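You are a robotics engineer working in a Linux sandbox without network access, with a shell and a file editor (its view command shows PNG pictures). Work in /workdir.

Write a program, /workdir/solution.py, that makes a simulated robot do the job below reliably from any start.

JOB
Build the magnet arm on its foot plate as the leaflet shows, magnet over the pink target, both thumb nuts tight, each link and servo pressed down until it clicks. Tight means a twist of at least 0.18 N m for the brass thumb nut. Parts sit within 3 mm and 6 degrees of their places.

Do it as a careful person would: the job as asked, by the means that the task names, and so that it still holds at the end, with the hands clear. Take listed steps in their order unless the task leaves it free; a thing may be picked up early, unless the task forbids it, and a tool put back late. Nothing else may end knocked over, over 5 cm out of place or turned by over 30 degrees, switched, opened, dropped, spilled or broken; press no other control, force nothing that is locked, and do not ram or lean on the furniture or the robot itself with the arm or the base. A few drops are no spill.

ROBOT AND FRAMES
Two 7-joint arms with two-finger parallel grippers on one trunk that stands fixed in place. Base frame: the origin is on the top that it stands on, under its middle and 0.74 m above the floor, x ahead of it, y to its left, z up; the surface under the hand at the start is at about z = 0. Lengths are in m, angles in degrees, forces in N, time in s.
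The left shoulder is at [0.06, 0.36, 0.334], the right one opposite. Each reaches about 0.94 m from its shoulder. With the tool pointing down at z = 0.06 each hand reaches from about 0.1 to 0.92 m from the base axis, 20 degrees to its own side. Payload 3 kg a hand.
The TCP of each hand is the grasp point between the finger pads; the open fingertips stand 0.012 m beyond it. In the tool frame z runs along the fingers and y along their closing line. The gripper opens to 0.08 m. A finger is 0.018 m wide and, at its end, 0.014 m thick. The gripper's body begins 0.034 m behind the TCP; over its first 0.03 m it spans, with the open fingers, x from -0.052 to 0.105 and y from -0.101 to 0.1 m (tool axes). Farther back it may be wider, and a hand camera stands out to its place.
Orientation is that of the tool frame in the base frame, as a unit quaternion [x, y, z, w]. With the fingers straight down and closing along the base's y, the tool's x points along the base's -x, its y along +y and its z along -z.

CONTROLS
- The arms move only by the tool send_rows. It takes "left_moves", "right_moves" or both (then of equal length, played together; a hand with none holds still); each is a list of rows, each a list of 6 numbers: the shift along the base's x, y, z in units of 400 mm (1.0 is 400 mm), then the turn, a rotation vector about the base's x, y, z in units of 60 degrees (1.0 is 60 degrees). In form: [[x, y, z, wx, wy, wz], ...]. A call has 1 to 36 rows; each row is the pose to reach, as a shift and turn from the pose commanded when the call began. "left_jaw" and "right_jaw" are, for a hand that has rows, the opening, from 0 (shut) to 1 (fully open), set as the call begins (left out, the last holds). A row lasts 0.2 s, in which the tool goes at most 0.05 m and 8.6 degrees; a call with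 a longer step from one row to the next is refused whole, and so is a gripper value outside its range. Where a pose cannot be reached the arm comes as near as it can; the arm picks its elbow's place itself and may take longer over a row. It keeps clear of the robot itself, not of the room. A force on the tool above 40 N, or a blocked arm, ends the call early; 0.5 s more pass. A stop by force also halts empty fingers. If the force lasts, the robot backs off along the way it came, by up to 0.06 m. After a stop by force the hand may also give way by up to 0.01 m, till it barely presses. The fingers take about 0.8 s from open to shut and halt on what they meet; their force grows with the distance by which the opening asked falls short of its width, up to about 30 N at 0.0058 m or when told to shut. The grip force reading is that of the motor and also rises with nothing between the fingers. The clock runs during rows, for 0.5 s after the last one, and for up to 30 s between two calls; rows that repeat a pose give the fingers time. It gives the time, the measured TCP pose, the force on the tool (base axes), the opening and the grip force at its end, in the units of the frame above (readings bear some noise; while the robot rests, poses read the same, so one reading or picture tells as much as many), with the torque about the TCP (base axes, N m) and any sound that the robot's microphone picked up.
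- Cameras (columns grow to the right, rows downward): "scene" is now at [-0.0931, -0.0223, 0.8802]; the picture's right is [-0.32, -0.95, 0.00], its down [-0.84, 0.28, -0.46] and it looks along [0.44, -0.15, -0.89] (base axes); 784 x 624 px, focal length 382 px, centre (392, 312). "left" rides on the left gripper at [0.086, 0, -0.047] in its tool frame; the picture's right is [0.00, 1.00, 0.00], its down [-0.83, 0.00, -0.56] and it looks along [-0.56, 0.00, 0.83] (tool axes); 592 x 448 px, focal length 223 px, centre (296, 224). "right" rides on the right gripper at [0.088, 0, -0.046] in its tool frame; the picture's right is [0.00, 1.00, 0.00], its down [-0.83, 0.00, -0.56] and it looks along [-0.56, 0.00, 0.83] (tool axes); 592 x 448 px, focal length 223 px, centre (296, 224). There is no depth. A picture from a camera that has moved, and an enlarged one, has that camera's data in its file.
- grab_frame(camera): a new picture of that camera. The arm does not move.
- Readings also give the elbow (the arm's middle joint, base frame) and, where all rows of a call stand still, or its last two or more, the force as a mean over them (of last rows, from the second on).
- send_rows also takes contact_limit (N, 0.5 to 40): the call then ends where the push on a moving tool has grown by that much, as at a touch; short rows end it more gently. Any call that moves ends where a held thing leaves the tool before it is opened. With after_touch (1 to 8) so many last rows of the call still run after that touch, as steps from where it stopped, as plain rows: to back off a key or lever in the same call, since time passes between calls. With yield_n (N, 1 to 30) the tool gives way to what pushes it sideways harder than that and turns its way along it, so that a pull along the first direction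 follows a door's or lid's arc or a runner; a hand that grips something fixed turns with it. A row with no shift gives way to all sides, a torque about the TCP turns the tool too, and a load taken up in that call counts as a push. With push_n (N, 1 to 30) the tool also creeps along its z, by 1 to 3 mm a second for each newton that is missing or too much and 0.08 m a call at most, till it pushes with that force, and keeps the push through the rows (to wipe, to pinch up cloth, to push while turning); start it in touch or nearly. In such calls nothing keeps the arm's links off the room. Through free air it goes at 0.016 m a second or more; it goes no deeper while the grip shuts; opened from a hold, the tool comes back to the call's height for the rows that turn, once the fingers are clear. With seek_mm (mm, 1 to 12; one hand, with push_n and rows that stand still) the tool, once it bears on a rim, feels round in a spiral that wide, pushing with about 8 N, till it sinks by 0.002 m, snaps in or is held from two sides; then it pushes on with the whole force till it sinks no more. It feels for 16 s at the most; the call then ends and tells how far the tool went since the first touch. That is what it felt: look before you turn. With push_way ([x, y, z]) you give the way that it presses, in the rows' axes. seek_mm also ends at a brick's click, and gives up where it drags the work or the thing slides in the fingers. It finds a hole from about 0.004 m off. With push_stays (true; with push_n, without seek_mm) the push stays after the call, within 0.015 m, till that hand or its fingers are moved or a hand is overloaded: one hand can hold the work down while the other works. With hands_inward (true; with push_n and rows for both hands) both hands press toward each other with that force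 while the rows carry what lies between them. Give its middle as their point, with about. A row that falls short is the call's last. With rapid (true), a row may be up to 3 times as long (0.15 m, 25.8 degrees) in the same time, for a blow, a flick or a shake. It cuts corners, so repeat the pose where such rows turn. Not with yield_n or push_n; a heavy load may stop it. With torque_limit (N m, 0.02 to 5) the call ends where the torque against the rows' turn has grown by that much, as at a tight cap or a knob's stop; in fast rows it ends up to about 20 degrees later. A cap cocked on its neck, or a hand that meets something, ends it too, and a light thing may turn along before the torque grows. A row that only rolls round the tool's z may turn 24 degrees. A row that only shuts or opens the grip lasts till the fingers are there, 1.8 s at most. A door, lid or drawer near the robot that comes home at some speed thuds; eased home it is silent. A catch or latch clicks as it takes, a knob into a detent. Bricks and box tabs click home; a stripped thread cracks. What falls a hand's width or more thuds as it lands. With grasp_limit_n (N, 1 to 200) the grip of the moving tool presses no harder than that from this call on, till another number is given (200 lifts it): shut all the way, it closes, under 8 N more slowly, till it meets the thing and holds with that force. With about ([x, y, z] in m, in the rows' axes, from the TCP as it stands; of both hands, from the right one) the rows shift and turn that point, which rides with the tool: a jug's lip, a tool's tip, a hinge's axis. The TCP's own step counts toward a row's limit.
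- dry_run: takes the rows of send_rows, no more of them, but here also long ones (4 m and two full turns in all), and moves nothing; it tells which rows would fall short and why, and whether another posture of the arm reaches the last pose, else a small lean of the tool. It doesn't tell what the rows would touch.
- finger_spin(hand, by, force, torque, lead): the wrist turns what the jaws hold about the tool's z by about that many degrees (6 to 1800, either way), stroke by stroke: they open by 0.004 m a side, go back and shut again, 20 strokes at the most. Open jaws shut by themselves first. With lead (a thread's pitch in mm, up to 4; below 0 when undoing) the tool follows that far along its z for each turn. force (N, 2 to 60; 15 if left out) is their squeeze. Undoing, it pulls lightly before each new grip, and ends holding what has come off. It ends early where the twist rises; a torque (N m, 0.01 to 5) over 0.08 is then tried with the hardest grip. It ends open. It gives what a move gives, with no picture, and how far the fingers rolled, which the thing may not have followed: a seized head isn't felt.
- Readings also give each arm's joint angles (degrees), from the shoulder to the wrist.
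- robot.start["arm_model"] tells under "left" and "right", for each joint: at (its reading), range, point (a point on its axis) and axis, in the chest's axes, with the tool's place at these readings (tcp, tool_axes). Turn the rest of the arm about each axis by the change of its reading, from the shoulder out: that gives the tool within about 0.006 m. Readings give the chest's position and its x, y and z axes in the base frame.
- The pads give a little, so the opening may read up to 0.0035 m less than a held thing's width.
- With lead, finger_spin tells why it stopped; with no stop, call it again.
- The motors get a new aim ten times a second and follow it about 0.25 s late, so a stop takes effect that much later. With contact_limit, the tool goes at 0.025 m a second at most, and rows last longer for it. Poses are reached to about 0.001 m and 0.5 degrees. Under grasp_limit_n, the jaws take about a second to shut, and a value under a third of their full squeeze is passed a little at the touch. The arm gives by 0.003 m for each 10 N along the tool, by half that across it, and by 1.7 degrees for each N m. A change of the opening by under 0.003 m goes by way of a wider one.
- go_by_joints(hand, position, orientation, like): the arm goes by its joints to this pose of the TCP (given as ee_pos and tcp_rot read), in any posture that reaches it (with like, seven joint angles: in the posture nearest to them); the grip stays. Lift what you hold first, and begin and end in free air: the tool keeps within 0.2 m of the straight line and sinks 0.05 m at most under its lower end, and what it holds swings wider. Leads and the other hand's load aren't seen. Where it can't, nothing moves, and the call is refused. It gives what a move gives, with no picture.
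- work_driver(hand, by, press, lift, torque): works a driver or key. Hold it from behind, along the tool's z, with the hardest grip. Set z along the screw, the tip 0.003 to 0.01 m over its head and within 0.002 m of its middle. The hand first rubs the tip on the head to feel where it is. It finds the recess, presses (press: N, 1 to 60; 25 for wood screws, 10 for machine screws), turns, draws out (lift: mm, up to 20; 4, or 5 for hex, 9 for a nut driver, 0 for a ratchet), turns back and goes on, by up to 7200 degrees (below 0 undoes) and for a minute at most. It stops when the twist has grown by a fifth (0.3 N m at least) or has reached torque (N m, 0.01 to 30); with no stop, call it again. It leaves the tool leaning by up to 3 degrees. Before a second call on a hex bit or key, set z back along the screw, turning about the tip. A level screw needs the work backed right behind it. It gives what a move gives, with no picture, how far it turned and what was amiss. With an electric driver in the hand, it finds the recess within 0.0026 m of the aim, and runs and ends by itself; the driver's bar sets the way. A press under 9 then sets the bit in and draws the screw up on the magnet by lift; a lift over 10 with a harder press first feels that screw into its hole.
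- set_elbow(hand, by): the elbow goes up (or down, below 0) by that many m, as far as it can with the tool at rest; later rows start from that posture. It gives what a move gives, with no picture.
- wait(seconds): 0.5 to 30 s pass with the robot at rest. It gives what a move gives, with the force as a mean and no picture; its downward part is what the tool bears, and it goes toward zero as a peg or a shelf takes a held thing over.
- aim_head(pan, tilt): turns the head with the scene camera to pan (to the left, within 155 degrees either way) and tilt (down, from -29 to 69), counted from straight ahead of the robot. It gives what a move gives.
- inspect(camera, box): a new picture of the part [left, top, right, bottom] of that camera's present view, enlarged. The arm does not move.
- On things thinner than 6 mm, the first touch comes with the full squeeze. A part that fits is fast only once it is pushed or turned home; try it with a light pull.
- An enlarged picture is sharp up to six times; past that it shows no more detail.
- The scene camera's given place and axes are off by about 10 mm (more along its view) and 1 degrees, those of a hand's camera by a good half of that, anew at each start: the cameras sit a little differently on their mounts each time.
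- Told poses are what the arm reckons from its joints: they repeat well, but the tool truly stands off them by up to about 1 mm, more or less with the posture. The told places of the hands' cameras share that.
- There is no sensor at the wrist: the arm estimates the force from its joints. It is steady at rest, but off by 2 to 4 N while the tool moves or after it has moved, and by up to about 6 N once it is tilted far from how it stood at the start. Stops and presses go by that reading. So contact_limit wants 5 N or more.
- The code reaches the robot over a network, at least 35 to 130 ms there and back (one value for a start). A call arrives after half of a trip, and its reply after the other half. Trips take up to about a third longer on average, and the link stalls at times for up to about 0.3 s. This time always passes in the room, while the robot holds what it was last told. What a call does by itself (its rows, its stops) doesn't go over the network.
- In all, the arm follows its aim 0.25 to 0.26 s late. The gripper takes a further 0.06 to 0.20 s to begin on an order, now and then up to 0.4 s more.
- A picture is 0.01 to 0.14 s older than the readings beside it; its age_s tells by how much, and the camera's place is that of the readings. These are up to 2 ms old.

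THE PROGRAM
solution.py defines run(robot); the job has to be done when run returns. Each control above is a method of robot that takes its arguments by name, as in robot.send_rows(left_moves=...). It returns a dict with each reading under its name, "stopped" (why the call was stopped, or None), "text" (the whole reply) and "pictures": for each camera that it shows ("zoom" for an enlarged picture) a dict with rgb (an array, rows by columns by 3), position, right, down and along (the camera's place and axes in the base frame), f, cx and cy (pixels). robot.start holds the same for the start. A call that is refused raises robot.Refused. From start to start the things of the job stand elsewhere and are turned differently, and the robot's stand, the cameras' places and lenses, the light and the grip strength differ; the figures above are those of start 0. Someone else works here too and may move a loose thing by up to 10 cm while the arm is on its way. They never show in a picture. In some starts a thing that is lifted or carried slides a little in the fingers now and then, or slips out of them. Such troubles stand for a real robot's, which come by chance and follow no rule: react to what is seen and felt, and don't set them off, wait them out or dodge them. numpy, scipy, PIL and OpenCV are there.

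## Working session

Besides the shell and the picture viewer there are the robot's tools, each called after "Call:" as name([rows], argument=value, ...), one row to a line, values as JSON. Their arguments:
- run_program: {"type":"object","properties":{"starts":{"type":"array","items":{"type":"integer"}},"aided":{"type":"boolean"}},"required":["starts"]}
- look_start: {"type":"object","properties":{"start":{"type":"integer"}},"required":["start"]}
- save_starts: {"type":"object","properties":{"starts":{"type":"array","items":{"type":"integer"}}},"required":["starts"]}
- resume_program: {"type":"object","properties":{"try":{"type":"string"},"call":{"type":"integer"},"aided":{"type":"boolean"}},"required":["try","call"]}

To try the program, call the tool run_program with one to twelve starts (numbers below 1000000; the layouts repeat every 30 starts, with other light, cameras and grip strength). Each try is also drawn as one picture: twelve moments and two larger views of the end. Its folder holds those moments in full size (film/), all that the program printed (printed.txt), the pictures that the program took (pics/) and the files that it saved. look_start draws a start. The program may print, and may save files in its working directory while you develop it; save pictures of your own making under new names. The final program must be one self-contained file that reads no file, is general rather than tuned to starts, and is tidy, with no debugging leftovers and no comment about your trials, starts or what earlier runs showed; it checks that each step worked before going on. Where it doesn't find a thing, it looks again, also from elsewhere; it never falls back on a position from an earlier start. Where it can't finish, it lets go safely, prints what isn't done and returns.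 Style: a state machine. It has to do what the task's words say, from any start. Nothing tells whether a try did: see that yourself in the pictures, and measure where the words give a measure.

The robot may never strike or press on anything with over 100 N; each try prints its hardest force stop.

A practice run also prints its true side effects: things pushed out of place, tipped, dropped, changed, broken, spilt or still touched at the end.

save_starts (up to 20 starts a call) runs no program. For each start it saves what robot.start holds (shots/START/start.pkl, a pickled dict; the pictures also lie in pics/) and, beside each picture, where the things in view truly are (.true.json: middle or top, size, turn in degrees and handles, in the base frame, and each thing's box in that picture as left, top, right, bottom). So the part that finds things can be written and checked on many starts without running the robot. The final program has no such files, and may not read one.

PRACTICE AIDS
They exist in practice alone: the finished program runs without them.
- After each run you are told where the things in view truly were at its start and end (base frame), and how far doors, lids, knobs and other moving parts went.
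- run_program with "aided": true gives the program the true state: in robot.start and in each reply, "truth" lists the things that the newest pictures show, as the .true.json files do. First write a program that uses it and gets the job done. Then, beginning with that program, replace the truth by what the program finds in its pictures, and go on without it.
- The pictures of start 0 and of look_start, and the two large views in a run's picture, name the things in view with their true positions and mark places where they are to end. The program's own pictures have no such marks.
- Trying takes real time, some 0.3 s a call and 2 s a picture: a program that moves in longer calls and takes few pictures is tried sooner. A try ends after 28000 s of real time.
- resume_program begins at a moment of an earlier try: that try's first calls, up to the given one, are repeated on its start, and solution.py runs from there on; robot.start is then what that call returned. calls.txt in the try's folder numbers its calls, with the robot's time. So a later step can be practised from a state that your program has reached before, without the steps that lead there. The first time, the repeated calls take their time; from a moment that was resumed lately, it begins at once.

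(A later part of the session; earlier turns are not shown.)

```bash
cd /workdir/src; cat f_*.py g_*.py
```

```text
# ---------------------------------------------------------------- the robot's body

def spheres(points, radius):
    return np.c_[points, np.full(len(points), radius)]


def rod(a, b, radius):
    return spheres(np.linspace(a, b, 2 + int(math.dist(a, b) / (0.6 * radius))), radius)


MAST = np.r_[rod((0, 0, 0), (0, 0, 0.06), 0.047), rod((-0.03, 0, 0.1), (0.04, 0, 0.1), 0.04),
             rod((0, 0, 0.1), (-0.12, 0, 0.75), 0.028), [(-0.13, 0, 0.86, 0.13)]]
PARKED = np.array([0.0, -28.5, 0.0, 80.0, 0.0, 128.5, 0.0])
KEEP_OUT = 0.032


def arm_foot(kinematics):
    column = [(0, 0, 0, 76), (0, 0, 35, 73), (0, 0, 70, 67)] + [(0, 0, z, 61) for z in range(100, 340, 25)]
    heel = [(x, y, 15, 62) for x in (-30, -70, -100) for y in (-35, 35)]
    return np.array(column + heel) * MM + np.r_[kinematics.shoulder[:2], 0, 0]


def arm_links(kinematics, joints, opening=0.08):
    """Spheres on an arm, from its shoulder to its fingertips."""
    (shoulder, _, upper, elbow, wrist, _, flange), axes, tool = (result[0] for result in kinematics.chain(joints))
    sideways = 0.065 * axes[1]
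    hand = [((0, -0.07, -0.07), (0, 0.07, -0.07), 0.045), ((0.06, 0, -0.07), (0.08, 0, -0.07), 0.035)]
    hand += [((0, side * (opening / 2 + 0.008), 0.003), (0, side * (opening / 2 + 0.018), -0.034), 0.017)
             for side in (-1, 1)]
    return np.concatenate([rod(shoulder - sideways, shoulder + sideways, 0.066), rod(shoulder, upper, 0.07),
                           rod(upper, elbow, 0.075), rod(elbow, wrist, 0.07), rod(wrist, flange, 0.06),
                           rod(flange, carry(tool, (0, 0, -0.1)), 0.055)]
                          + [rod(*carry(tool, ends), radius) for *ends, radius in hand])


def forearm_balls(places, axes):
    """For many postures: the centres of balls on the arm from above the elbow to the flange, and their radii."""
    upper, elbow, wrist, flange = (places[:, k] for k in (2, 3, 4, 6))
    balls = [(upper, 0.08), (flange, 0.06)] + [(elbow + share * (wrist - elbow), 0.072) for share in np.arange(7) / 6]
    for side in (-1, 1):
        balls += [(elbow + 0.055 * side * axes[:, 3], 0.068), (wrist + 0.07 * side * axes[:, 5], 0.06),
                  (0.7 * wrist + 0.3 * elbow + 0.06 * side * axes[:, 5], 0.04)]
    return np.stack([centre for centre, _ in balls], 1), np.array([radius for _, radius in balls])


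def gripper_boxes(opening):
    """Corners of boxes around the gripper's half on the +y side: the finger from its tip up, then the rest."""
    half = opening / MM / 2
    return MM * np.array([((-9, half, -4), (9, half + 15, 12)), ((-11, half, -13), (11, half + 23, -4)),
                          ((-13, half, -34), (13, half + 31, -13)), ((-21, -1, -100), (21, 102, -34)),
                          ((-53, -1, -80), (0, 17, -44)), ((0, -1, -95), (107, 15, -47)),
                          ((-26, -1, -155), (26, 102, -100)), ((-47, -1, -260), (47, 47, -90))])


class Fingers(Shape):
    """The fingers, somewhat enlarged. They only hide things, so they need no edge points."""

    def __init__(self, opening):
        half = opening / MM / 2 - 1
        self.prisms = [Prism("black", span(-wide, wide, *sorted((side * half, side * (half + thick)))), low, high)
                       for side in (-1, 1) for wide, thick, low, high in ((11, 18, -10, 14), (13, 32, -34, -6))]
        self.prisms.append(Prism("white", oblong(40, 204), -100, -33))


# ---------------------------------------------------------------- the robot's controls

class Trouble(Exception):
    """Something did not go as planned; the state machine looks again and decides anew."""


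class Mishap(Trouble):
    """Trouble that is not the plan's fault: a thing was moved, or it slipped."""


class Refusal(Trouble):
    """The robot would not make a move, and nothing has moved."""


class Rig:
    """The robot's calls, with its newest readings."""

    def __init__(self, robot):
        self.robot, self.readings, self.clicks = robot, robot.start, 0
        chest = frame(robot.start["chest position"], np.array(robot.start["chest axes"]).T)
        self.arms = [Arm(self, hand, chest) for hand in SIDES]
        self.head = Head(self, "scene")
        self.feet = np.concatenate([arm_foot(arm.kinematics) for arm in self.arms])

    def call(self, control, **arguments):
        try:
            reply = getattr(self.robot, control)(**arguments)
        except self.robot.Refused as refusal:
            DEV[0].call(control, arguments, None)  #D
            raise Refusal(f"{control} was refused: {refusal}") from None
        DEV[0].call(control, arguments, reply)  #D
        if "clock" in reply:
            self.readings = reply
        self.clicks += any(line.startswith("heard") and ("snap" in line or "click" in line)
                           for line in reply["text"].splitlines())
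        return reply

    def body(self):
        return np.concatenate([MAST, self.feet] + [arm_links(arm.kinematics, arm.joints, arm.width) for arm in self.arms])

    def other(self, arm):
        return next(other for other in self.arms if other is not arm)


class Camera:
    """A camera, with the correction that its told pose needs."""

    def __init__(self, rig, name):
        self.rig, self.name, self.correction, self.load = rig, name, np.eye(4), None
        self.lens = View(rig.readings["pictures"][name])

    def told(self):
        return self.lens.told

    def blinkers(self):
        """What rides along with the camera and hides things from it."""
        return []

    def look(self, points=None, margin=0.0):
        """A new picture, enlarged on some points if given."""
        if points is None:
            return View(self.rig.call("grab_frame", camera=self.name)["pictures"][self.name], self.correction)
        self.lens.pose = self.told() @ self.correction
        box = [int(round(edge)) for edge in self.lens.box_around(points, margin)]
        return View(self.rig.call("inspect", camera=self.name, box=box)["pictures"]["zoom"], self.correction)


class Head(Camera):
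    def aim(self, pan, tilt):
        self.rig.call("aim_head", pan=pan, tilt=tilt)
        self.lens = self.look()


@dataclass
class Load:
    """What a hand holds: its kind, its pose in the tool frame and its width between the pads."""
    kind: Kind
    pose: np.ndarray
    width: float


class Arm(Camera):
    """One arm with its gripper and camera. `trail` holds the postures that it came by, the latest first."""

    def __init__(self, rig, hand, chest):
        super().__init__(rig, hand)
        self.kinematics = Kinematics(rig.readings["arm_model"][hand], chest)
        self.mount = inverse(self.pose) @ self.lens.told
        self.trail = []

    def read(self, name):
        return np.array(self.rig.readings[f"{self.name}_{name}"])

    @property
    def pose(self):
        return frame(self.read("ee_pos"), Rotation.from_quat(self.read("tcp_rot")).as_matrix())

    @property
    def joints(self):
        return self.read("joint angles")

    @property
    def width(self):
        return float(self.read("grip_width"))

    @property
    def parked(self):
        return np.abs(self.joints - PARKED).max() < 12

    @property
    def held(self):
        return Thing(self.load.kind, self.pose @ self.load.pose)

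    def told(self):
        return self.pose @ self.mount

    def blinkers(self, pose=None):
        return [Thing(Kind("fingers", "black", 2, Fingers(self.width)), self.pose if pose is None else pose)]

    def move(self, control, **arguments):
        """Runs a control that moves the arm, and tells why it was stopped, if it was."""
        if not self.trail or np.abs(self.joints - self.trail[0]).max() > 3:
            self.trail = [self.joints] + self.trail[:15]
        stopped = self.rig.call(control, **arguments)["stopped"] or ""
        if self.load and ("left the tool" in stopped or self.width < self.load.width - 4 * MM):
            kind, self.load = self.load.kind, None
            raise Mishap(f"the {kind.name} slipped out of the {self.name} hand")
        return stopped

    def moves(self, rows):
        """Rows of shifts (m) and rotation vectors (radians) in the base's axes, as the robot takes them."""
        return {f"{self.name}_moves": (np.array(rows) / np.repeat([0.4, math.pi / 3], 3)).tolist()}

    def can_reach(self, pose):
        rows = np.linspace(0, 1, 5)[1:, None] * self.way_to(pose)
        return "fall short" not in self.rig.call("dry_run", **self.moves(rows))["text"]

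    def rows(self, rows, jaw=None, **options):
        options.update(self.moves(rows))
        if jaw is not None:
            options[f"{self.name}_jaw"] = float(np.clip(jaw / 0.08, 0, 1))
        return self.move("send_rows", **options)

    def stay(self, count, **options):
        return self.rows(np.zeros((count, 6)), **options)

    def jaws(self, width):
        self.stay(1, jaw=width)

    def way_to(self, pose):
        here = self.pose
        return np.r_[pose[:3, 3] - here[:3, 3], Rotation.from_matrix(pose[:3, :3] @ here[:3, :3].T).as_rotvec()]

    def shift(self, way, speed=0.15, **options):
        """Goes straight by a shift and turn."""
        way = np.r_[way, 0, 0, 0][:6]
        count = max(1, math.ceil(np.linalg.norm(way[:3]) / (0.2 * speed)), math.ceil(np.linalg.norm(way[3:]) / 0.14))
        pieces = math.ceil(count / 36)
        shares = np.linspace(0, 1 / pieces, math.ceil(count / pieces) + 1)[1:]
        for _ in range(pieces):
            stopped = self.rows(shares[:, None] * way, **options)
            if stopped:
                break
        return stopped

    def glide(self, pose, speed=0.15):
        """Goes straight through free air to a pose."""
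        stopped = self.shift(self.way_to(pose), speed)
        distance, angle = gap(self.pose, pose)
        if stopped or distance > 0.012 or angle > 5:
            raise Trouble(f"the {self.name} hand did not get through: {stopped}")

    def trim(self, pose, point):
        """Nudges the tool until it is turned as at `pose` and a point that rides with it stands over its place."""
        for _ in range(4):
            way = np.r_[(carry(pose, point) - carry(self.pose, point)) * (1, 1, 0), 0, 0, self.way_to(pose)[5]]
            if np.linalg.norm(way[:2]) < 0.3 * MM and abs(way[5]) < 0.005:
                break
            self.shift(0.6 * way)

    def wrist_room(self):
        """How far the wrist can freely roll clockwise and anticlockwise, in degrees."""
        kinematics, wrist = self.kinematics, self.joints[6]
        room = np.array([kinematics.high[6] - wrist, wrist - kinematics.low[6]]) - 45
        return room if kinematics.axis[6] @ kinematics.tool[:3, 2] > 0 else room[::-1]

    def roll(self, degrees, per_row=23.5, sink=0.0, **options):
        """Rolls the tool clockwise about its fingers, after a small step along them."""
        along = self.pose[:3, 2]
        angles = np.radians(np.linspace(0, degrees, 1 + math.ceil(abs(degrees) / per_row)))
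        return self.rows([np.r_[sink * along, angle * along] for angle in angles[0 if sink else 1:]], **options)

    def swing(self, joints, pose):
        """Goes by the joints to a posture."""
        stopped = self.move("go_by_joints", hand=self.name, position=pose[:3, 3].tolist(), like=joints.tolist(),
                            orientation=Rotation.from_matrix(pose[:3, :3]).as_quat().tolist())
        if stopped:
            raise Trouble(f"the {self.name} arm was stopped: {stopped}")
```

```bash
cd /workdir/src; cat h_*.py i_*.py
```

```text
# ---------------------------------------------------------------- keeping clear of things

def box_room(points, radii, boxes):
    """The least distance between some spheres and some boxes, below zero where they overlap."""
    beyond = np.maximum(boxes[:, :1] - points, points - boxes[:, 1:])
    distance = np.linalg.norm(np.maximum(beyond, 0), axis=2) + np.minimum(beyond.max(2), 0)
    return (distance - radii).min(initial=0.1)


def gripper_room(pose, opening, balls):
    """The least distance between the gripper and some spheres."""
    local, radii = carry(inverse(pose), balls[:, :3]), balls[:, 3]
    local[:, 1] = np.abs(local[:, 1])
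    close = (np.abs(local) - radii[:, None] < (0.13, 0.125, 0.32)).all(1) & (local[:, 2] - radii < 0.035)
    return box_room(local[close], radii[close], gripper_boxes(opening))


def table_room(pose, opening):
    """How well the gripper clears the table. Its fingertips may come nearer than the rest of it."""
    boxes = gripper_boxes(opening) * [[[1, 0, 1], [1, 1, 1]]]
    boxes[:, 0, 1] = -boxes[:, 1, 1]
    lowest = pose[2, 3] + (boxes * pose[2, :3]).min(1).sum(1)
    return min(4 * lowest[0] - 2 * MM, lowest[1:].min() - MM)


JOINT_WEIGHTS = np.array([1, 1, 0.7, 0.8, 0.4, 0.5, 0.3])


def lift_of(kind):
    """How far a thing is first lifted straight up. The core has to leave its block."""
    return 0.06 if kind is CORE else 0.025


@dataclass
class Access:
    """How an arm makes a straight stroke: how awkward that is, and its pose and posture at the far end."""
    cost: float
    far: np.ndarray
    joints: np.ndarray


class Space:
    """Spheres on everything that one arm has to keep clear of while the other is parked, and the side wall.
    The robot itself keeps a hand KEEP_OUT away from both arms. `least` is the room that a stroke must leave."""

    def __init__(self, arm, obstacles, wall, least):
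        self.arm, self.kinematics, self.wall, self.least, self.known = arm, arm.kinematics, wall, least, {}
        arms = np.r_[arm.rig.feet, arm_links(arm.rig.other(arm).kinematics, PARKED)]
        self.robot = np.r_[MAST, arms + (0, 0, 0, KEEP_OUT)]
        self.spheres = np.r_[obstacles, self.robot]
        self.slack = np.r_[np.zeros(len(obstacles) + len(MAST)), np.full(len(arms), KEEP_OUT)]
        self.tree = cKDTree(obstacles[obstacles[:, 2] > 0.02, :3])

    def hand_room(self, pose, opening, load=None):
        """How far the gripper and its load stay from the things, the table and the wall."""
        body = carry(pose, [(x, y, z) for x in (-0.05, 0.07) for y in (-0.1, 0.1) for z in (-0.11, 0)])
        room = min(table_room(pose, opening), body[:, 1].min() - self.wall - 0.02)
        if room < self.least:
            return room
        apart = self.spheres[:, :3] - carry(pose, (0, 0, -0.09))
        near = np.einsum("ij,ij->i", apart, apart) < (0.24 + self.spheres[:, 3]) ** 2
        balls = self.spheres[near]
        room = min(room, gripper_room(pose, opening, balls))
        if load:
            shape, place = load.kind.shape, pose @ load.pose
            room = min(room, carry(place, shape.corners)[:, 2].min(), box_room(
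                carry(inverse(place), balls[:, :3]), balls[:, 3] - self.slack[near], np.array([[shape.low, shape.high]])))
        return room

    def arm_room(self, joints):
        """For many postures: how far the arm from elbow to wrist stays from the things, the table and the wall."""
        points, radii = forearm_balls(*self.kinematics.chain(joints)[:2])
        things = self.tree.query(points, distance_upper_bound=0.15)[0] - 0.008
        robot = (cdist(points.reshape(-1, 3), self.robot[:, :3]) - self.robot[:, 3]).min(1).reshape(things.shape)
        room = np.minimum(np.minimum(things, robot), np.minimum(points[..., 2], points[..., 1] - self.wall - 0.015))
        return (room - radii).min(1)

    def strain(self, joints):
        """How near postures are to the ends of their joints' ranges, or how twisted; infinite if out of range."""
        margin = np.minimum(joints - self.kinematics.low, self.kinematics.high - joints)
        cost = (np.maximum(0, 12 - margin) ** 2).sum(1) / 12 + np.maximum(0, 50 - joints[:, 3]) / 2
        cost += np.abs(joints[:, [0, 2, 4]]) @ (0.01, 0.03, 0.04) + np.maximum(0, np.abs(joints[:, 4]) - 90) / 10
        return np.where(margin.min(1) > 2, cost, np.inf)

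    def awkwardness(self, joints):
        """The strain of postures with what their lack of room adds; infinite where they cannot be taken."""
        room, elbow_height = self.arm_room(joints), self.kinematics.chain(joints)[0][:, 3, 2]
        cost = self.strain(joints) + 30 * np.maximum(0, 0.45 - elbow_height) + 400 * np.maximum(0, 0.02 - room)
        return np.where(room > 0, cost, np.inf)

    def postures(self, pose, like=None):
        """The postures that reach a pose with room to spare, the best first, and how awkward each is."""
        joints = self.kinematics.postures(pose)
        extra = np.zeros(len(joints)) if like is None else 0.15 * np.abs(joints - like).max(1)
        wanted = np.argsort(self.strain(joints) + extra)[:80]
        cost = self.awkwardness(joints[wanted]) + extra[wanted] if len(wanted) else extra
        order = np.argsort(cost)[:np.isfinite(cost).sum()]
        return joints[wanted][order], cost[order]

    def nearest_posture(self, pose, like):
        return next(iter(self.postures(pose, like)[0]), None)

    def can_glide(self, pose):
        """Whether the arm has room at the end of a straight stroke from where it is."""
        return self.arm_room(self.kinematics.glide(self.arm.joints, pose)[0])[0] > -3 * MM

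    def access(self, near, far, opening):
        """The best way to make the straight stroke between two tool poses, or None."""
        key = np.round(np.r_[near, far] * 2000).astype(int).tobytes(), opening
            self.known[key] = self.work_out_access(near, far, opening)

    def work_out_access(self, near, far, opening):
        room = 1.0
        for share in (0, 0.25, 0.6, 1):
            room = min(room, self.hand_room(near + share * (far - near), opening))
            if room < self.least:
                return None
        at_near, cost = (found[:48:2] for found in self.postures(near))
        if not len(at_near):
            return None
        at_far, arrived = self.kinematics.glide(at_near, far)
        cost = np.where(arrived, cost + 0.5 * self.awkwardness(at_far), np.inf)
        cost += np.maximum(0, np.abs(at_far - at_near).max(1) - 15) / 4
        if not np.isfinite(cost).any():
            return None
        return Access(cost.min() + max(0, 8 - room / MM) ** 2 / 8, far, at_far[cost.argmin()])

    def approach(self, pose, opening):
        """The stroke to a grip: along the fingers if there is room for that, else from straight above; or None."""
        for far in backed(pose, 0.09), raised(pose, 0.08), backed(pose, 0.05):
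            access = self.access(pose, far, opening)
            if access or self.hand_room(pose, opening) < self.least:
                return access
        return None

    def way_is_clear(self, start, end, tight_ends=(0, -1)):
        """Whether the joint-wise straight way between two postures has room. Near its tight ends less will do."""
        joints = np.linspace(start, end, 5 + int((np.abs(end - start) * JOINT_WEIGHTS).max() / 2))
        poses, arm_room = self.kinematics.chain(joints)[2], self.arm_room(joints)
        for_arm, for_hand = np.full(len(joints), 0.008), np.full(len(joints), 0.02)
        for k in tight_ends:
            gain = 0.2 * np.linalg.norm((poses - poses[k])[:, :3] * (0.04, 0.04, 0.04, 1), axis=(1, 2))
            for_arm = np.minimum(for_arm, min(-0.009, arm_room[k] - 0.004 if k == 0 else 0) + gain)
            for_hand = np.minimum(for_hand, min(0.003, self.hand_room(poses[k], self.arm.width, self.arm.load) - MM) + gain)
        return (arm_room > for_arm).all() and all(
            self.hand_room(poses[k], self.arm.width, self.arm.load) > for_hand[k] for k in np.argsort(-for_hand))

    def climb(self, pose, height, opening, load):
        """The corners of a clear way from a pose up by some height, if need be with a step aside first; or None."""
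        asides = [far * turn("z", yaw)[:3, 0] + 0.02 * UP
                  for far in (0.04, 0.09) for yaw in (180, 135, 225, 90, 270, 45, 315, 0)]
        for aside in [np.zeros(3), -0.05 * pose[:3, 2]] + asides:
            foot = frame(aside) @ pose
            poses = [raised(foot, rise) for rise in np.linspace(0, height, 2 + int(height / 0.03))[1:]]
            if aside.any():
                poses += [frame(share * aside) @ pose for share in (0.3, 0.65, 1)]
            if all(self.hand_room(at, opening, load) > self.least + MM for at in poses):
                return [foot] * int(aside.any()) + [raised(foot, height)]
        return None

    def lift_cost(self, pose, joints, grip, kind):
        """How awkward it is to take a gripped thing up and out; infinite if the hand has no way."""
        corners = self.climb(raised(pose, lift_of(kind)), 0.22, grip.width, Load(kind, inverse(grip.pose), grip.width))
        if not corners:
            return math.inf
        return min(10, self.awkwardness(self.kinematics.glide(joints, raised(corners[-1], -0.08))[0])[0] / 3)

    def exits(self, pose, joints):
        """Clear straight ways up from a pose and posture, ever higher: their corners and their last postures."""
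        found = [([pose], joints)]
        for height in (0.04, 0.08, 0.12, 0.17, 0.22, 0.28, 0.35):
            corners = self.climb(pose, height, self.arm.width, self.arm.load)
            if not corners:
                break
            top, arrived = self.kinematics.glide(found[-1][1], corners[-1])
            if not arrived[0] or self.awkwardness(top)[0] == np.inf or np.abs(top - joints).max() > 60:
                break
            found.append(([pose] + corners, top[0]))
        return found

    def grow(self, tree, target, tight_ends=(0,)):
        """Extends a tree of ways (corners and postures) toward a posture as far as there is room; gives the way."""
        corners, postures = min(tree, key=lambda way: np.linalg.norm((way[1][-1] - target) * JOINT_WEIGHTS))
        count = math.ceil(np.abs((target - postures[-1]) * JOINT_WEIGHTS).max() / 15)
        for joints in np.linspace(postures[-1], target, count + 1)[1:]:
            x, _, z = self.kinematics.pose(joints)[:3, 3]
            if (z > 0.3 and x < 0.1) or not self.way_is_clear(postures[-1], joints, tight_ends):
                break
            postures = postures + [joints]
            tree.append((corners, postures))
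        return corners, postures

    def shortened(self, postures):
        """The postures after the first that are left of a way when its corners are cut."""
        if len(postures) < 2:
            return []
        reached = next((k for k in range(len(postures) - 1, 1, -1) if self.way_is_clear(postures[0], postures[k])), 1)
        return [postures[reached]] + self.shortened(postures[reached:])

    def ways(self, goal, joints):
        """Clear ways to a pose and posture: corners up, postures, corners down. The low and direct ones come first,
        then detours from two trees that grow back along the arm's trail and toward random postures."""
        ups, downs = self.exits(self.arm.pose, self.arm.joints), self.exits(goal, joints)
        for (up, start), (down, end) in sorted(product(ups, downs), key=lambda pair: sum(
                corners[-1][2, 3] ** 2 + 0.004 * len(corners) for corners, _ in pair)):
            if self.way_is_clear(start, end):
                yield up[1:], [end], down[::-1]
        trees = [[(corners, [posture]) for corners, posture in exits] for exits in (ups, downs)]
        random, kinematics = np.random.default_rng(0), self.kinematics
        for posture in self.arm.trail:
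            if self.hand_room(kinematics.pose(posture), self.arm.width, self.arm.load) > 0.003:
                self.grow(trees[0], posture, (0, -1))
        for count in range(400):
            target = random.dirichlet((1, 1, 1)) @ (self.arm.joints, joints, PARKED) + random.normal(0, 10 + count / 10, 7)
            target = np.clip(target, kinematics.low + 10, kinematics.high - 10)
            (up, outward), (down, inward) = (self.grow(tree, target) for tree in trees)
            if self.way_is_clear(outward[-1], inward[-1]):
                yield up[1:], self.shortened(outward + inward[::-1]), down[::-1]

    def follow(self, up, postures, down):
        """Goes along a way, and tells False if the arm has left it so far that it has to be planned anew."""
        arm = self.arm
        for pose in up:
            arm.glide(pose)
        for joints in postures:
            if not self.way_is_clear(arm.joints, joints):
                return False
            hops = np.linspace(arm.joints, joints, 1 + math.ceil(max(np.abs(joints - arm.joints)[:6].max(), 1) / 45))[1:]
            poses = self.kinematics.chain(hops)[2]
            if joints is postures[-1]:
                poses[-1] = down[0]
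            for hop, pose in zip(hops, poses):
                arm.swing(hop, pose)
        for pose in down[1:]:
            arm.glide(pose)
        return True

    def travel(self, goal, joints):
        """Takes the hand to a pose and posture: up, across by the joints, and down, all clear of the things."""
        arm, passed_over = self.arm, 0
        if gap(arm.pose, goal)[0] < 0.02 and np.abs(arm.joints - joints).max() < 15:
            return arm.glide(goal, 0.1)
        for attempt in range(7):
            way = next(islice(self.ways(goal, joints), passed_over, None), None)
            if not way:
                break
            try:
                if self.follow(*way):
                    return None
            except Refusal:
                passed_over += 1 + attempt
        raise Trouble(f"there is no clear way for the {arm.name} arm")

    def park(self):
        if not self.arm.parked:
            self.travel(self.kinematics.pose(PARKED), PARKED)


# ---------------------------------------------------------------- finding things on the table

def ramp(values, zero, one):
    return np.clip((values - zero) / (one - zero), 0, 1)


def grown(mask, cells):
    disc = cv2.getStructuringElement(cv2.MORPH_ELLIPSE, (2 * cells + 1,) * 2)
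    return cv2.dilate(mask.astype(np.uint8), disc) > 0


class Ground:
    """A picture laid flat on the table: log brightness, redness and yellowness for each cell."""

    CELL = 2 * MM
    X, Y = np.arange(-0.06, 0.8, CELL), np.arange(-0.95, 0.8, CELL)
    PLACES = np.stack(np.broadcast_arrays(X[:, None], Y, 0.0), -1)

    def __init__(self, view, robot_spheres):
        self.view, self.pixels = view, view.pixels(self.PLACES).astype(np.float32)
        self.seen = view.shows(self.pixels) & ~self.behind((), robot_spheres)
        red, green, blue = np.moveaxis(np.log(sample(view.smooth, self.pixels) + 4), -1, 0)
        self.tone = np.stack([green, red - green, green - blue], -1)
        self.free = self.odd = self.likeness = None

    def behind(self, things, spheres=()):
        return sample(self.view.covered(things, spheres), self.pixels) > 0

    def flat(self, points):
        """Where the rays through some points meet the table."""
        eye = self.view.eye
        return eye[:2] + (points[..., :2] - eye[:2]) * eye[2] / np.maximum(eye[2] - points[..., 2:], 0.01)

    def cells(self, points):
        cells = np.round((self.flat(points) - self.PLACES[0, 0, :2]) / self.CELL).astype(int)
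        return np.clip(cells[..., 0], 0, len(self.X) - 1), np.clip(cells[..., 1], 0, len(self.Y) - 1)

    def step(self, axis, near, far):
        """How much the tone changes across each cell, between the two bands `near` to `far` metres from it."""
        kernel = np.zeros(2 * round(far / self.CELL) + 1)
        count = round((far - near) / self.CELL)
        kernel[:count], kernel[-count:] = -1 / count, 1 / count
        return np.nan_to_num(correlate1d(np.where(self.seen[..., None], self.tone, np.nan), kernel, axis))

    def leaflets(self):
        """The leaflets, by their lower edges, where wood gives way to paper."""
        change = self.step(0, 0.002, 0.014)
        edge = ramp(-change[..., 2], 0, 0.1) + ramp(change[..., 0], -0.1, 0.2) * ramp(-change[..., 2], 0, 0.04)
        width = round((CARD.shape.high[0] - CARD.shape.low[0]) / self.CELL)
        fronts, found = np.flatnonzero((self.X > 0.4) & (self.X < 0.66)), []
        across = np.arange(-width // 2, width // 2)
        while True:
            best = (1.1, None)
            for yaw in np.arange(-15, 15.1, 1):
                kernel = np.zeros((width + 1, width + 1), np.float32)
                kernel[width // 2 - np.round(across * math.tan(math.radians(yaw))).astype(int), across + width // 2] = 1
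                votes = cv2.filter2D(edge, -1, kernel / width, borderType=cv2.BORDER_CONSTANT)[fronts]
                i, j = np.unravel_index(votes.argmax(), votes.shape)
                if votes[i, j] > best[0]:
                    best = (votes[i, j], Thing(CARD, frame(self.PLACES[fronts[i], j]) @ turn("z", yaw - 90)))
            if best[1] is None:
                return found
            found.append(best[1])
            best[1].score = best[0]  #D
            edge[grown(self.behind(found[-1:]), 10)] = 0

    def right_edge(self, leaflets):
        """Where the table meets the side wall: the wood's yellow ends there."""
        change = np.clip(self.step(1, 0.0, 0.02)[..., 2], -0.12, 0.12) * ~grown(self.behind(leaflets), 14)
        votes = change[(self.X > 0.25) & (self.X < 0.7)].mean(0) * (self.Y < -0.3)
        if votes.max() < 0.025:
            raise Trouble("the table's right edge is not to be seen")
        self.votes = votes.max()  #D
        return self.Y[votes.argmax()]

    def read_paints(self, wall, known):
        """Compares each cell with the bare wood around it. `free` cells are table not hidden by known things."""
        table = (self.X[:, None] > -0.04) & (self.X[:, None] < 0.72) & (self.Y > wall + 0.005)
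        self.free = self.seen & table & ~grown(self.behind(known), 2)
        if self.free.sum() < 500:
            raise Trouble("the picture shows too little of the table")
        wood = np.median(self.tone[self.free & (self.Y < max(0.4, self.Y[self.free.any(0)][0] + 0.2))], 0)
        for limits in ((0.9, 0.07, 0.1), (0.35, 0.04, 0.06), (0.2, 0.03, 0.035)):
            bare = (self.free & (np.abs(self.tone - wood) < limits).all(-1))[::5, ::5, None].astype(np.float32)
            sums = np.dstack([self.tone[::5, ::5] * bare, bare])
            sums = cv2.GaussianBlur(sums, (0, 0), 3.5) + 0.05 * cv2.GaussianBlur(sums, (0, 0), 12) + 1e-4 * sums.mean((0, 1))
            wood = cv2.resize(sums[..., :3] / sums[..., 3:], self.seen.shape[::-1])
        light, red, yellow = np.moveaxis(self.tone - wood, -1, 0)
        pale = ramp(-0.6 * red - yellow, 0.03, 0.11) * ramp(-red, 0.4, 0.25) * ramp(red, 0.15, 0.05)
        black = ramp(-light, 0.45, 0.8) * ramp(np.abs(red), 0.5, 0.3) * ramp(yellow, 0.5, 0.25)
        glare = ramp(light, 0.05, 0.2) * ramp(-red, 0.05, 0.1) * ramp(yellow, -0.08, 0.0)
        paints = {
            "black": black,
            "grey": pale * ramp(-light, 1.2, 0.8),
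            "white": pale,
            "steel": np.maximum(np.maximum(pale, black), ramp(light, 0.15, 0.3)),
            "red": ramp(red, 0.15, 0.45),
            "pink": ramp(red, 0.05, 0.2) * ramp(-yellow, 0.08, 0.2),
            "blue": ramp(-red, 0.2, 0.4) * ramp(-yellow, 0.2, 0.4),
            "yellow": np.maximum(ramp(yellow, 0.12, 0.4) * ramp(np.abs(red), 0.55, 0.35), glare),
        }
        self.odd = np.maximum(np.max(list(paints.values()), 0), ramp(-red, 0.2, 0.4)) > 0.6
        paints["wood"] = (0.55 + 0.25 * ramp(yellow, 0.0, 0.06)) * ~self.odd
        self.likeness = {paint: np.where(self.seen, 2 * value - 1, 0).astype(np.float32)
                         for paint, value in paints.items()}

    def patches(self, kind):
        """The cells of each patch of a kind's paint that could be a thing of that kind, likeliest first."""
        painted = (self.likeness[kind.paint] > 0) & grown(self.free, 12)
        count, labels = cv2.connectedComponents(grown(painted, 2).astype(np.uint8))
        area = (kind.shape.paints == kind.paint).sum() / 4
        whole, free = (np.bincount(labels[cells], minlength=count) for cells in (painted, painted & self.free))
        misfit = np.abs(np.log(np.maximum(free, 1) / area))
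        wanted = (free > 0.3 * whole) & (free > 0.08 * area)
        return [self.PLACES[labels == k] for k in np.argsort(misfit) if k and wanted[k]]

    def silhouette(self, shape, pose):
        """The skin points of a shape that the camera sees, about 3 mm apart, and their paints."""
        points = carry(pose, shape.skin)
        order = np.argsort(-points[:, 2])
        front = order[thinned(self.flat(points[order]), 3 * MM)]
        return points[front], shape.paints[front]

    def agreement(self, points, paints):
        """How well the cells behind painted points (... x n x 3) match their paints, from -1 to 1."""
        rows, columns = self.cells(points)
        total = weights = 0.0
        for paint in set(paints):
            chosen = paints == paint
            weight = math.sqrt(chosen.sum()) * (0.3 if paint == "wood" else 1)
            total = total + weight * self.likeness[paint][rows[..., chosen], columns[..., chosen]].mean(-1)
            weights += weight
        return total / weights

    def spill(self, thing):
        """How much of the free table just around a thing has the thing's own paint."""
        inside = self.behind([thing])
        around = grown(inside, 5) & ~grown(inside, 2) & self.free
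        return (self.likeness[thing.kind.paint][around] > 0).sum() / max(around.sum(), 1)

    def guesses(self, kind, rest, patch):
        """For each heading of a resting thing: how well it can be laid over a patch, and the pose for that."""
        patch = patch[thinned(patch, max(2.9 * MM, math.sqrt(len(patch) / 250) * self.CELL))]
        eye, whole = self.view.eye, 360 / kind.folds if rest[2, 2] ** 2 > 0.999 else 360
        own = carry(rest, kind.shape.skin[kind.shape.paints == kind.paint].mean(0))
        start = eye + (patch.mean(0) - eye) * (1 - own[2] / eye[2])
        for yaw in np.arange(0, whole, whole / math.ceil(math.radians(whole) * kind.shape.radius / (8 * MM))):
            pose = frame(start * (1, 1, 0)) @ turn("z", yaw) @ frame(-own * (1, 1, 0)) @ rest
            points, paints = self.silhouette(kind.shape, pose)
            main = points[paints == kind.paint]
            if len(main) < 3:
                continue
            key = main[np.linalg.norm(self.flat(main) - self.flat(main).mean(0), axis=1).argmin()]
            shifts = (eye + (patch - eye) * (1 - key[2] / eye[2]) - key) * (1, 1, 0)
            some = np.concatenate([np.flatnonzero(paints == paint)[::1 + (paints == paint).sum() // 120]
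                                   for paint in set(paints)])
            values = self.agreement(points[some] + shifts[:, None], paints[some])
            best = values > values.max() - 0.03
            middle = np.linalg.norm(shifts[best] - shifts[best].mean(0), axis=1).argmin()
            yield values.max(), frame(shifts[best][middle]) @ pose
```

```bash
cd /workdir/src; cat j_*.py k_*.py
```

```text
# ---------------------------------------------------------------- what is where

class Scene:
    """What the robot knows of the table. `built` follows STEPS, so it begins with the plate.
    `fallen` holds the kinds that may no longer stand upright on the table."""

    def __init__(self):
        self.wall = -math.inf
        self.leaflets, self.built, self.loose, self.fallen = [], [], [], set()
        self.clutter = np.zeros((0, 4))
        self.bare = np.zeros(Ground.PLACES.shape[:2], bool)

    @property
    def things(self):
        return self.leaflets + self.built + self.loose

    def missing(self):
        """The kinds of the parts that are still needed and whose place is not known."""
        kinds = [step.kind for step in STEPS[len(self.built):]]
        for thing in self.loose:
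            if thing.kind in kinds:
                kinds.remove(thing.kind)
        return kinds

    def forget(self, thing):
        self.loose = [other for other in self.loose if other is not thing]

    def seat(self, number):
        """Where the part of a step is to stand."""
        step = STEPS[number]
        return (self.built[step.on].pose if step.on < len(self.built) else self.seat(step.on)) @ step.seat

    def step_of(self, thing):
        return next((n for n in range(len(self.built), len(STEPS)) if STEPS[n].kind is thing.kind), len(STEPS))

    def has_entered(self, thing):
        """Whether a part that counts as loose is in fact some way into its seat."""
        number = self.step_of(thing)
        if number != len(self.built) or not thing.upright:
            return False
        *aside, height = thing.pose[:3, 3] - self.seat(number)[:3, 3]
        return math.hypot(*aside) < 3 * MM and -4 * MM < height < (STEPS[number].depth - 2.5) * MM

    def floors(self, eye, spot):
        """The heights of the table and of the built parts that the line from an eye to a spot passes just over."""
        cloud, heights = np.concatenate([carry(thing.pose, thing.shape.cloud) for thing in self.built]), {0.0}
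        for height in np.arange(0.01, 0.27, 0.005):
            point = spot + (eye - spot) * height / eye[2]
            top = cloud[np.linalg.norm(cloud[:, :2] - point[:2], axis=1) < 0.008, 2].max(initial=0)
            if 0.004 < height - top < 0.03 and min(abs(top - other) for other in heights) > 0.008:
                heights.add(top)
        return sorted(heights)[:3]

    def obstacles(self, without=(), until=0):
        """Spheres on everything in the way, as it will stand when the step `until` is due."""
        tower = self.built + [Thing(STEPS[n].kind, self.seat(n)) for n in range(len(self.built), until)]
        loose = [thing for thing in self.loose if thing not in without and self.step_of(thing) >= until]
        groups = (tower[1:], 0.0), (tower[:1] + loose, 2.5 * MM), (self.leaflets, 10 * MM)
        return np.concatenate([self.clutter] + [spheres(carry(thing.pose, thing.shape.cloud), margin)
                                                for things, margin in groups for thing in things])

    def space(self, arm, without=(), until=0, least=-MM):
        return Space(arm, self.obstacles(without, until), self.wall, least)


def resting_prior(kind, pose, shift=6):
    """How far a thing that rests on the table may be from a guess of its pose."""
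    if kind is PLATE:
        return stiffness(pose, (15, 15, 15), (1, 1, 4))
    return stiffness(pose, (shift, shift, 1), (0.5, 0.5, 8 if kind.folds < 360 or pose[2, 2] ** 2 < 0.9 else 0.01))


def resting_fit(view, kind, guesses, reach, blockers, may_lean, most=900):
    """The best fit of a thing that lies flat as in some guess, unless it clearly leans or lies higher."""
    fit = best_fit(view, kind, guesses, reach, partial(resting_prior, kind), blockers, most)
    if may_lean:
        middle = carry(fit.pose, kind.shape.middle)
        guesses = [frame(middle) @ turn(axis, angle) @ frame(-middle) @ fit.pose
                   for axis, angle in (("x", 0), ("x", 15), ("x", -15), ("y", 15), ("y", -15))]
        leaning = best_fit(view, kind, guesses, reach, partial(
            stiffness, shift=(6, 6, 5), tilt=(10, 10, 10), spinless=kind.folds == 360), blockers, most)
        if leaning.score > fit.score + 0.06:
            return leaning
    return fit


@dataclass
class Sighting:
    """A camera's told pose, and the plate's pose as fitted in that camera's frame."""
    told: np.ndarray
    seen: np.ndarray
    weight: np.ndarray


def reconcile(sightings, plate, plate_spread):
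    """The correction of a camera's pose, and the plate's pose, that agree best with some sightings."""
    floor = np.diag(np.repeat([0.3 * MM, math.radians(0.08)], 3) ** 2)
    roots = [np.linalg.cholesky(np.linalg.inv(np.linalg.inv(seen.weight + np.eye(6)) + floor)).T for seen in sightings]
    spread = np.r_[np.full(3, 0.01), np.full(3, 0.02), plate_spread * np.array([1, 1, 0.03, 0.4, 0.4, 4])]

    def misfit(x):
        back = inverse(plate @ twist(x[6:]))
        return np.concatenate([root @ untwist(back @ seen.told @ twist(x[:6]) @ seen.seen)
                               for root, seen in zip(roots, sightings)] + [x / spread])

    best = least_squares(misfit, np.zeros(12), x_scale=0.001)
    DEV[0].log("reconcile", best.x * 1000, round(best.cost, 1))  #D
    return twist(best.x[:6]), level(plate @ twist(best.x[6:] * (1, 1, 0, 1, 1, 1)))


class Finder:
    """Finds things in pictures and enters them in the scene."""

    ORDER = (YELLOW_LINK, RED_LINK, BRACKET, BASE_SERVO, SHOULDER_SERVO, ELBOW_SERVO, TURNTABLE, COIL, NUT, CORE)
    FROM_AFAR = {NUT: PLAIN_NUT}
    COLUMNS = Ground.PLACES[::5, ::5, None] + np.arange(0.01, 0.12, 0.012)[:, None] * UP

    def __init__(self, rig, scene):
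        self.rig, self.scene = rig, scene
        self.empty, self.taken = np.zeros((2, *self.COLUMNS.shape[:3]), bool)

    def landmarks(self, view):
        """Finds the leaflets and the side wall in a wide picture."""
        ground = Ground(view, self.rig.body())
        self.scene.leaflets = ground.leaflets()
        self.scene.wall = ground.right_edge(self.scene.leaflets)
        DEV[0].log("landmarks", [(l.pose[:2, 3], heading(l.pose)) for l in self.scene.leaflets], self.scene.wall)  #D

    def strips(self, first):
        """Enlarged pictures of the head's camera across the table, beginning near y = first."""
        for y in sorted(np.arange(self.scene.wall + 0.15, 0.5, 0.27), key=lambda y: abs(y - first)):
            yield self.rig.head.look(np.array([(x, y + side, 0) for x in (0.03, 0.53) for side in (-0.2, 0.2)]))

    def known(self, camera):
        """What is known to be in a camera's view. While the core is missing, its block is looked at afresh."""
        unsure = BLOCK if CORE in self.scene.missing() else None
        return [thing for thing in self.scene.things if thing.kind is not unsure] + camera.blinkers()

    def ground(self, camera, view):
        ground = Ground(view, self.rig.body())
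        ground.read_paints(self.scene.wall, self.known(camera))
        return ground

    def rests(self, kind, ground, patch):
        """The ways in which a thing that shows as a patch may be lying."""
        if kind not in self.scene.fallen:
            return [np.eye(4)]
        return [raised(rest, floor) for floor in self.scene.floors(ground.view.eye, patch.mean(0)) for rest in kind.rests]

    def identify(self, camera, ground, kind, looks):
        """An enlarged picture of a thing of a kind that a ground shows, and its fit there; or None.
        `looks` is the kind as it appears from afar."""
        blockers, options = self.known(camera), []
        least = 0.0 if kind in (PLATE, CORE, CORE_IN_BLOCK) else 0.3
        for patch in ground.patches(looks)[:6]:
            guesses = [sorted(ground.guesses(looks, rest, patch), key=lambda guess: -guess[0])
                       for rest in self.rests(kind, ground, patch)]
            top = max((found[0][0] for found in guesses if found), default=-1)
            if top > least:
                options.append((top, [pose for found in guesses for value, pose in found[:14] if value > top - 0.25]))
        for top, poses in sorted(options, key=lambda option: -option[0])[:3]:
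            view = camera.look(np.concatenate([carry(pose, looks.shape.corners) for pose in poses]), 0.01)
            fit = resting_fit(view, looks, poses, 0.008 if kind is PLATE else 0.006, blockers,
                              kind in self.scene.fallen, 500)
            paint = ground.agreement(*ground.silhouette(looks.shape, fit.pose))
            spill = ground.spill(Thing(looks, fit.pose))
            DEV[0].found(camera, view, looks, fit, top=top, paint=paint, spill=spill, guesses=len(poses))  #D
            if fit.score - spill > 0.47 and (kind is PLATE or paint > max(least, top - 0.3)):
                return view, fit
        return None

    def at_seat(self, camera, view):
        """The part that is due, if a camera sees it in its seat or standing on it; in a list."""
        scene = self.scene
        step, seat = STEPS[len(scene.built)], scene.seat(len(scene.built))
        guesses = [raised(seat, height * MM) for height in np.linspace(0, step.depth, 2 + int(step.depth / 7))]
        corners = np.concatenate([carry(pose, step.kind.shape.corners) for pose in guesses])
        if camera is self.rig.head or view.shows(view.pixels(corners)).mean() < 0.9:
            return []
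        view = camera.look(corners, 0.01)
        fit = best_fit(view, step.kind, guesses, 0.006, partial(
            stiffness, shift=(4, 4, 4), tilt=(3, 3, 5), spinless=step.kind is COIL), scene.things + camera.blinkers())
        DEV[0].found(camera, view, step.kind, fit, seat=1)  #D
        return [Thing(step.kind, fit.pose)] if fit.score > 0.48 else []

    def find(self, camera, ground, kind):
        """What a picture shows of a missing part: that part, with its block if it stands in one; or nothing."""
        scene, fallen = self.scene, kind in self.scene.fallen
        seated = fallen and kind is STEPS[len(scene.built)].kind and self.at_seat(camera, ground.view)
        if seated:
            return seated
        if kind is CORE:
            found = self.identify(camera, ground, CORE_IN_BLOCK, CORE_IN_BLOCK)
            if found:
                scene.loose = [thing for thing in scene.loose if thing.kind is not BLOCK]
                return [Thing(BLOCK, found[1].pose), Thing(CORE, raised(found[1].pose, 4 * MM))]
        found = (fallen or kind is not CORE) and self.identify(camera, ground, kind, self.FROM_AFAR.get(kind, kind))
        return [Thing(kind, found[1].pose).laid()] if found else []

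    def scan(self, camera, view):
        """Looks for the missing parts in one picture, and notes where else it shows the table to be bare or taken."""
        scene = self.scene
        ground = self.ground(camera, view)
        for kind in sorted(scene.missing(), key=self.ORDER.index):
            things = self.find(camera, ground, kind)
            if things:
                scene.loose = scene.loose + things
                ground.free &= ~grown(ground.behind(things), 3)
                apart = np.linalg.norm(scene.clutter[:, :2] - things[0].middle[:2], axis=1)
                scene.clutter = scene.clutter[apart > things[0].shape.radius + 0.01]
        scene.bare |= ground.free & ~ground.odd
        cells, odd = ground.cells(self.COLUMNS), grown(cv2.erode(ground.odd.astype(np.uint8), np.ones((5, 5))), 5)
        self.empty |= (ground.free & ~odd)[cells]
        self.taken |= (ground.free & odd & ~grown(ground.behind(scene.things), 8))[cells]

    def map_clutter(self):
        """Enters all else that stands on the table, as columns that no picture looks through."""
        points = self.COLUMNS[np.logical_and.accumulate(~self.empty & self.taken[..., :1], axis=2)]
        known = np.r_[self.scene.obstacles(), MAST, self.rig.feet]
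        distance, nearest = cKDTree(known[:, :2]).query(points[:, :2])
        self.scene.clutter = spheres(points[distance > known[nearest, 3] + 0.015], 0.008)

    def blockers(self, camera, thing):
        held = [camera.held] if camera.load else []
        return [other for other in self.scene.things if other is not thing] + held + camera.blinkers()

    def refit(self, camera, view, thing, reach, doubt=False):
        """The best fit of a loose thing near its known pose; in doubt also in the poses that look much like it."""
        kind, fallen, turns = thing.kind, thing.kind in self.scene.fallen, [np.eye(4)]
        if doubt and kind is CORE:
            turns.append(turn("z", 30))
        elif doubt:
            turns = [twin for twin in kind.twins if fallen or tilt(twin) < 1]
        guesses = [kind.grounded(thing.pose @ motion, thing.corners[:, 2].min()) for motion in turns]
        return resting_fit(view, kind, guesses, reach, self.blockers(camera, thing), fallen)

    def drop_the_moved(self, camera, view):
        """Forgets the loose parts that a picture should show plainly and does not."""
        for thing in self.scene.loose:
            points = carry(thing.pose, thing.shape.cloud)
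            plain = view.shows(view.pixels(points)) & ~hidden_by(self.blockers(camera, thing), points, view.eye)
            if thing.kind not in (BLOCK, CORE) and plain.mean() > 0.85 and view.scale(thing.middle) > 700:
                fit = self.refit(camera, view, thing, 0.005)
                DEV[0].found(camera, view, thing.kind, fit, neighbour=1)  #D
                if fit.score < 0.33:
                    self.scene.forget(thing)


# ---------------------------------------------------------------- choosing hands, grips and places

@dataclass
class Plan:
    """A hand takes a thing to a goal: the seat of a step, or (with no step) a place on the table."""
    thing: Thing
    arm: Arm
    grip: Grip
    goal: np.ndarray
    settled: np.ndarray
    step: Step | None
    cost: float
    retreat: np.ndarray | None = None

    @property
    def hover(self):
        """How high over its goal the thing is looked at."""
        return hover_over(self.step)


def hover_over(step):
    return max(0.06, step.depth * MM + 0.03) if step else 0.04


def first(plans):
    return next(filter(None, plans), None)


def cheapest(plans, among=None):
    return min(islice(filter(None, plans), among), key=lambda plan: plan.cost, default=None)


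class Planner:
    """Decides what to move next. Plans that went wrong are liked less from then on."""

    def __init__(self, rig, scene):
        self.rig, self.scene = rig, scene
        self.setbacks, self.bad_places = Counter(), []

    def spaces(self, without, until=0):
        return [self.scene.space(arm, without, until, 0.5 * MM) for arm in self.rig.arms]

    def dislike(self, plan, blame=1.0):
        self.setbacks[plan.arm, plan.grip] += 6 * blame
        self.setbacks[plan.arm, plan.thing.kind] += 2 * blame
        if blame == 1 and not plan.step:
            self.bad_places.append(plan.goal[:3, 3])

    def picks(self, thing, spaces, bound, useful=bool):
        """The ways to pick a thing up, each with its cost, as long as one could still cost less than bound()."""
        poses = {grip: thing.pose @ grip.pose for grip in thing.grips}
        costs = {grip: grip.cost + lean(pose) / 10 for grip, pose in poses.items()
                 if lean(pose) < 62 and table_room(pose, grip.opening) > 0 and useful(grip)}
        for grip in sorted(costs, key=costs.get):
            if costs[grip] > bound():
                return
            for space in spaces:
                access = space.approach(poses[grip], grip.opening)
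                if access:
                    cost = costs[grip] + access.cost + self.setbacks[space.arm, grip] + self.setbacks[space.arm, thing.kind]
                    if not self.scene.has_entered(thing):
                        cost += space.lift_cost(poses[grip], access.joints, grip, thing.kind)
                    if cost < math.inf:
                        yield space, grip, cost

    def pick_cost(self, thing, until=0, without=()):
        least = math.inf
        for *_, cost in islice(self.picks(thing, self.spaces([thing, *without], until), lambda: least - 8), 20):
            least = min(least, cost)
        return least

    def transfer(self, thing, goals, step, spaces):
        """The best plan that takes a thing to one of the goals(grip), or None."""
        best, compared = None, 0
        for space, grip, cost in self.picks(thing, spaces, lambda: best.cost - 9 if best else math.inf, goals):
            for goal in goals(grip):
                pose = goal.pose @ grip.pose
                access = space.access(pose, raised(pose, hover_over(step)), grip.opening)
                total = cost + goal.cost + lean(pose) / 10 + access.cost if access else math.inf
                if total < (best.cost if best else math.inf):
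                    best = Plan(thing, space.arm, grip, goal.pose, goal.settled, step, total)
            compared += bool(best)
            if compared > 16:
                break
        return best

    def seat_is_free(self, thing, without=()):
        """Whether a hand will have room at a thing's seat, for a nut all the way round."""
        number = self.scene.step_of(thing)
        step, seats = STEPS[number], thing.kind.alike(self.scene.seat(number))
        spaces, grips = self.spaces([thing, *without], number), [grip for grip in thing.kind.grips if grip.seats]
        if step.finish is Finish.TIGHTEN:
            return min(spaces[0].hand_room(seat @ grips[0].pose, grips[0].width + 8 * MM) for seat in seats) > MM
        return any(space.access(seat @ grip.pose, raised(seat @ grip.pose, hover_over(step)), grip.opening)
                   for grip, seat, space in product(grips, seats, spaces))

    def install(self, thing, without=()):
        """The best plan that takes a thing straight to its seat when its step is due, or None."""
        number = self.scene.step_of(thing)
        seats = thing.kind.alike(self.scene.seat(number))

        def goals(grip):
            return [Goal(seat, seat) for seat in seats if grip.seats and lean(seat @ grip.pose) < 78]

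        return self.transfer(thing, goals, STEPS[number], self.spaces([thing, *without], number))

    def neighbours(self, thing, place):
        """The other parts near a place that could be moved, the nearest first."""
        distance = {other: math.dist(other.middle[:2], place[:2]) for other in self.scene.loose
                    if other is not thing and other.kind is not BLOCK and not (other.kind is CORE and other.upright)}
        return [other for other in sorted(distance, key=distance.get) if distance[other] < 0.2]

    def seat_neighbours(self, thing):
        return self.neighbours(thing, self.scene.seat(self.scene.step_of(thing))[:3, 3])

    def clearings(self, thing):
        """Places on the bare table for a thing: roomy, near it, not near the tower or the arms' feet."""
        obstacles = np.r_[self.scene.obstacles([thing]), self.scene.obstacles([thing], len(STEPS)), MAST, self.rig.feet]
        taken = (~grown(self.scene.bare, 12) | (Ground.X[:, None] < 0.06)).astype(np.uint8)
        for x, y, _, radius in obstacles[obstacles[:, 2] < 0.3]:
            cv2.circle(taken, (round((y - Ground.Y[0]) / Ground.CELL), round((x - Ground.X[0]) / Ground.CELL)),
                       math.ceil(radius / Ground.CELL), 1, -1)
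        room = cv2.distanceTransform(1 - taken, cv2.DIST_L2, 5)[::10, ::10] * Ground.CELL - thing.shape.radius
        places = Ground.PLACES[::10, ::10][room > 0.01]
        cost = -np.minimum(room[room > 0.01], 0.09) + 0.06 * np.linalg.norm(places - thing.middle, axis=1)
        shunned = [(arm.kinematics.shoulder, 0.28) for arm in self.rig.arms] + [(self.scene.built[0].pose[:3, 3], 0.17)]
        for centre, radius in shunned:
            cost += 0.5 * np.maximum(0, radius - np.linalg.norm(places[:, :2] - centre[:2], axis=1))
        passed, chosen = [thing.middle] + self.bad_places, []
        for place in places[np.argsort(cost)]:
            if len(chosen) < 12 and min(math.dist(place[:2], other[:2]) for other in passed + chosen) > 0.05:
                chosen.append(place)
        return chosen

    def move_to(self, thing, place, rest, spaces, ignored):
        """A plan that lays a thing in a rest at a place. If it needs no more turning over, it must be able to go
        from there straight to its seat."""
        turns = [frame(place) @ turn("z", heading(thing.pose) + yaw) for yaw in range(0, 360, 30)]

        def goals(grip):
            landing = thing.kind.landing(grip, rest)
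            return [landing.moved(motion) for motion in turns] if landing else []

        for _ in range(3):
            plan = self.transfer(thing, goals, None, spaces)
            if not plan or rest > 0 or self.install(Thing(thing.kind, plan.settled), ignored):
                return plan
            used = plan.settled @ inverse(thing.kind.landing(plan.grip, rest).settled)
            turns = [motion for motion in turns if 45 < gap(motion, used)[1] < 135]
        return None

    def relocation(self, thing, righting=-10):
        """A plan that moves a thing to a clearing, where it lies less tilted by `righting` degrees or more; or None."""
        rests = [n for n, rest in enumerate(thing.kind.rests) if tilt(rest) <= tilt(thing.pose) - righting]
        if not rests or self.pick_cost(thing) == math.inf:
            return None
        spaces, places = self.spaces([thing]), self.clearings(thing)
        ignored = [thing] + ([] if self.seat_is_free(thing) else self.seat_neighbours(thing))
        return first(cheapest((self.move_to(thing, place, rest, spaces, ignored) for place in places), 3) for rest in rests)

    def make_room(self, near, helps):
        """A plan that moves one of some parts, or the first of several, whose going helps; or None."""
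        groups = [[other] for other in near] + [near[:count] for count in range(2, len(near) + 1)]
        return first(first(map(self.relocation, group)) for group in groups if helps(group))

    def make_room_at(self, thing):
        stuck = self.pick_cost(thing) == math.inf
        return self.make_room(self.neighbours(thing, thing.middle), lambda group: (
            self.pick_cost(thing, 0, group) < math.inf if stuck else self.install(thing, group)))

    def rescue(self):
        """A plan that moves a part which the growing arm would soon put out of reach, or None."""
        for thing in self.scene.loose:
            number = self.scene.step_of(thing)
            if len(self.scene.built) < number < len(STEPS):
                later = self.pick_cost(thing, number)
                if later > 18 and self.pick_cost(thing) < later - 6:
                    plan = self.relocation(thing)
                    if plan:
                        return plan
        return None

    def options(self, due):
        """Plans for the parts that are due (None where there is no such plan), the best sort first."""
        yield self.rescue()
        if not self.seat_is_free(due[0]):
            yield self.make_room(self.seat_neighbours(due[0]), partial(self.seat_is_free, due[0]))
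        direct = cheapest(self.install(thing) for thing in due if thing.upright)
        if direct and direct.cost > 28:
            yield first(plan for plan in map(self.relocation, due) if plan and plan.cost < direct.cost - 12)
        yield direct
        yield first(self.relocation(thing, 7) for thing in due if not thing.upright)
        yield cheapest(self.install(thing) for thing in due if not thing.upright)
        yield first(map(self.relocation, due))
        yield first(map(self.make_room_at, due))

    def next_plan(self, due):
        plan = first(self.options(due))
        if not plan:
            raise Trouble(f"no hand can bring the {due[0].kind.name} to its seat")
        return plan
```

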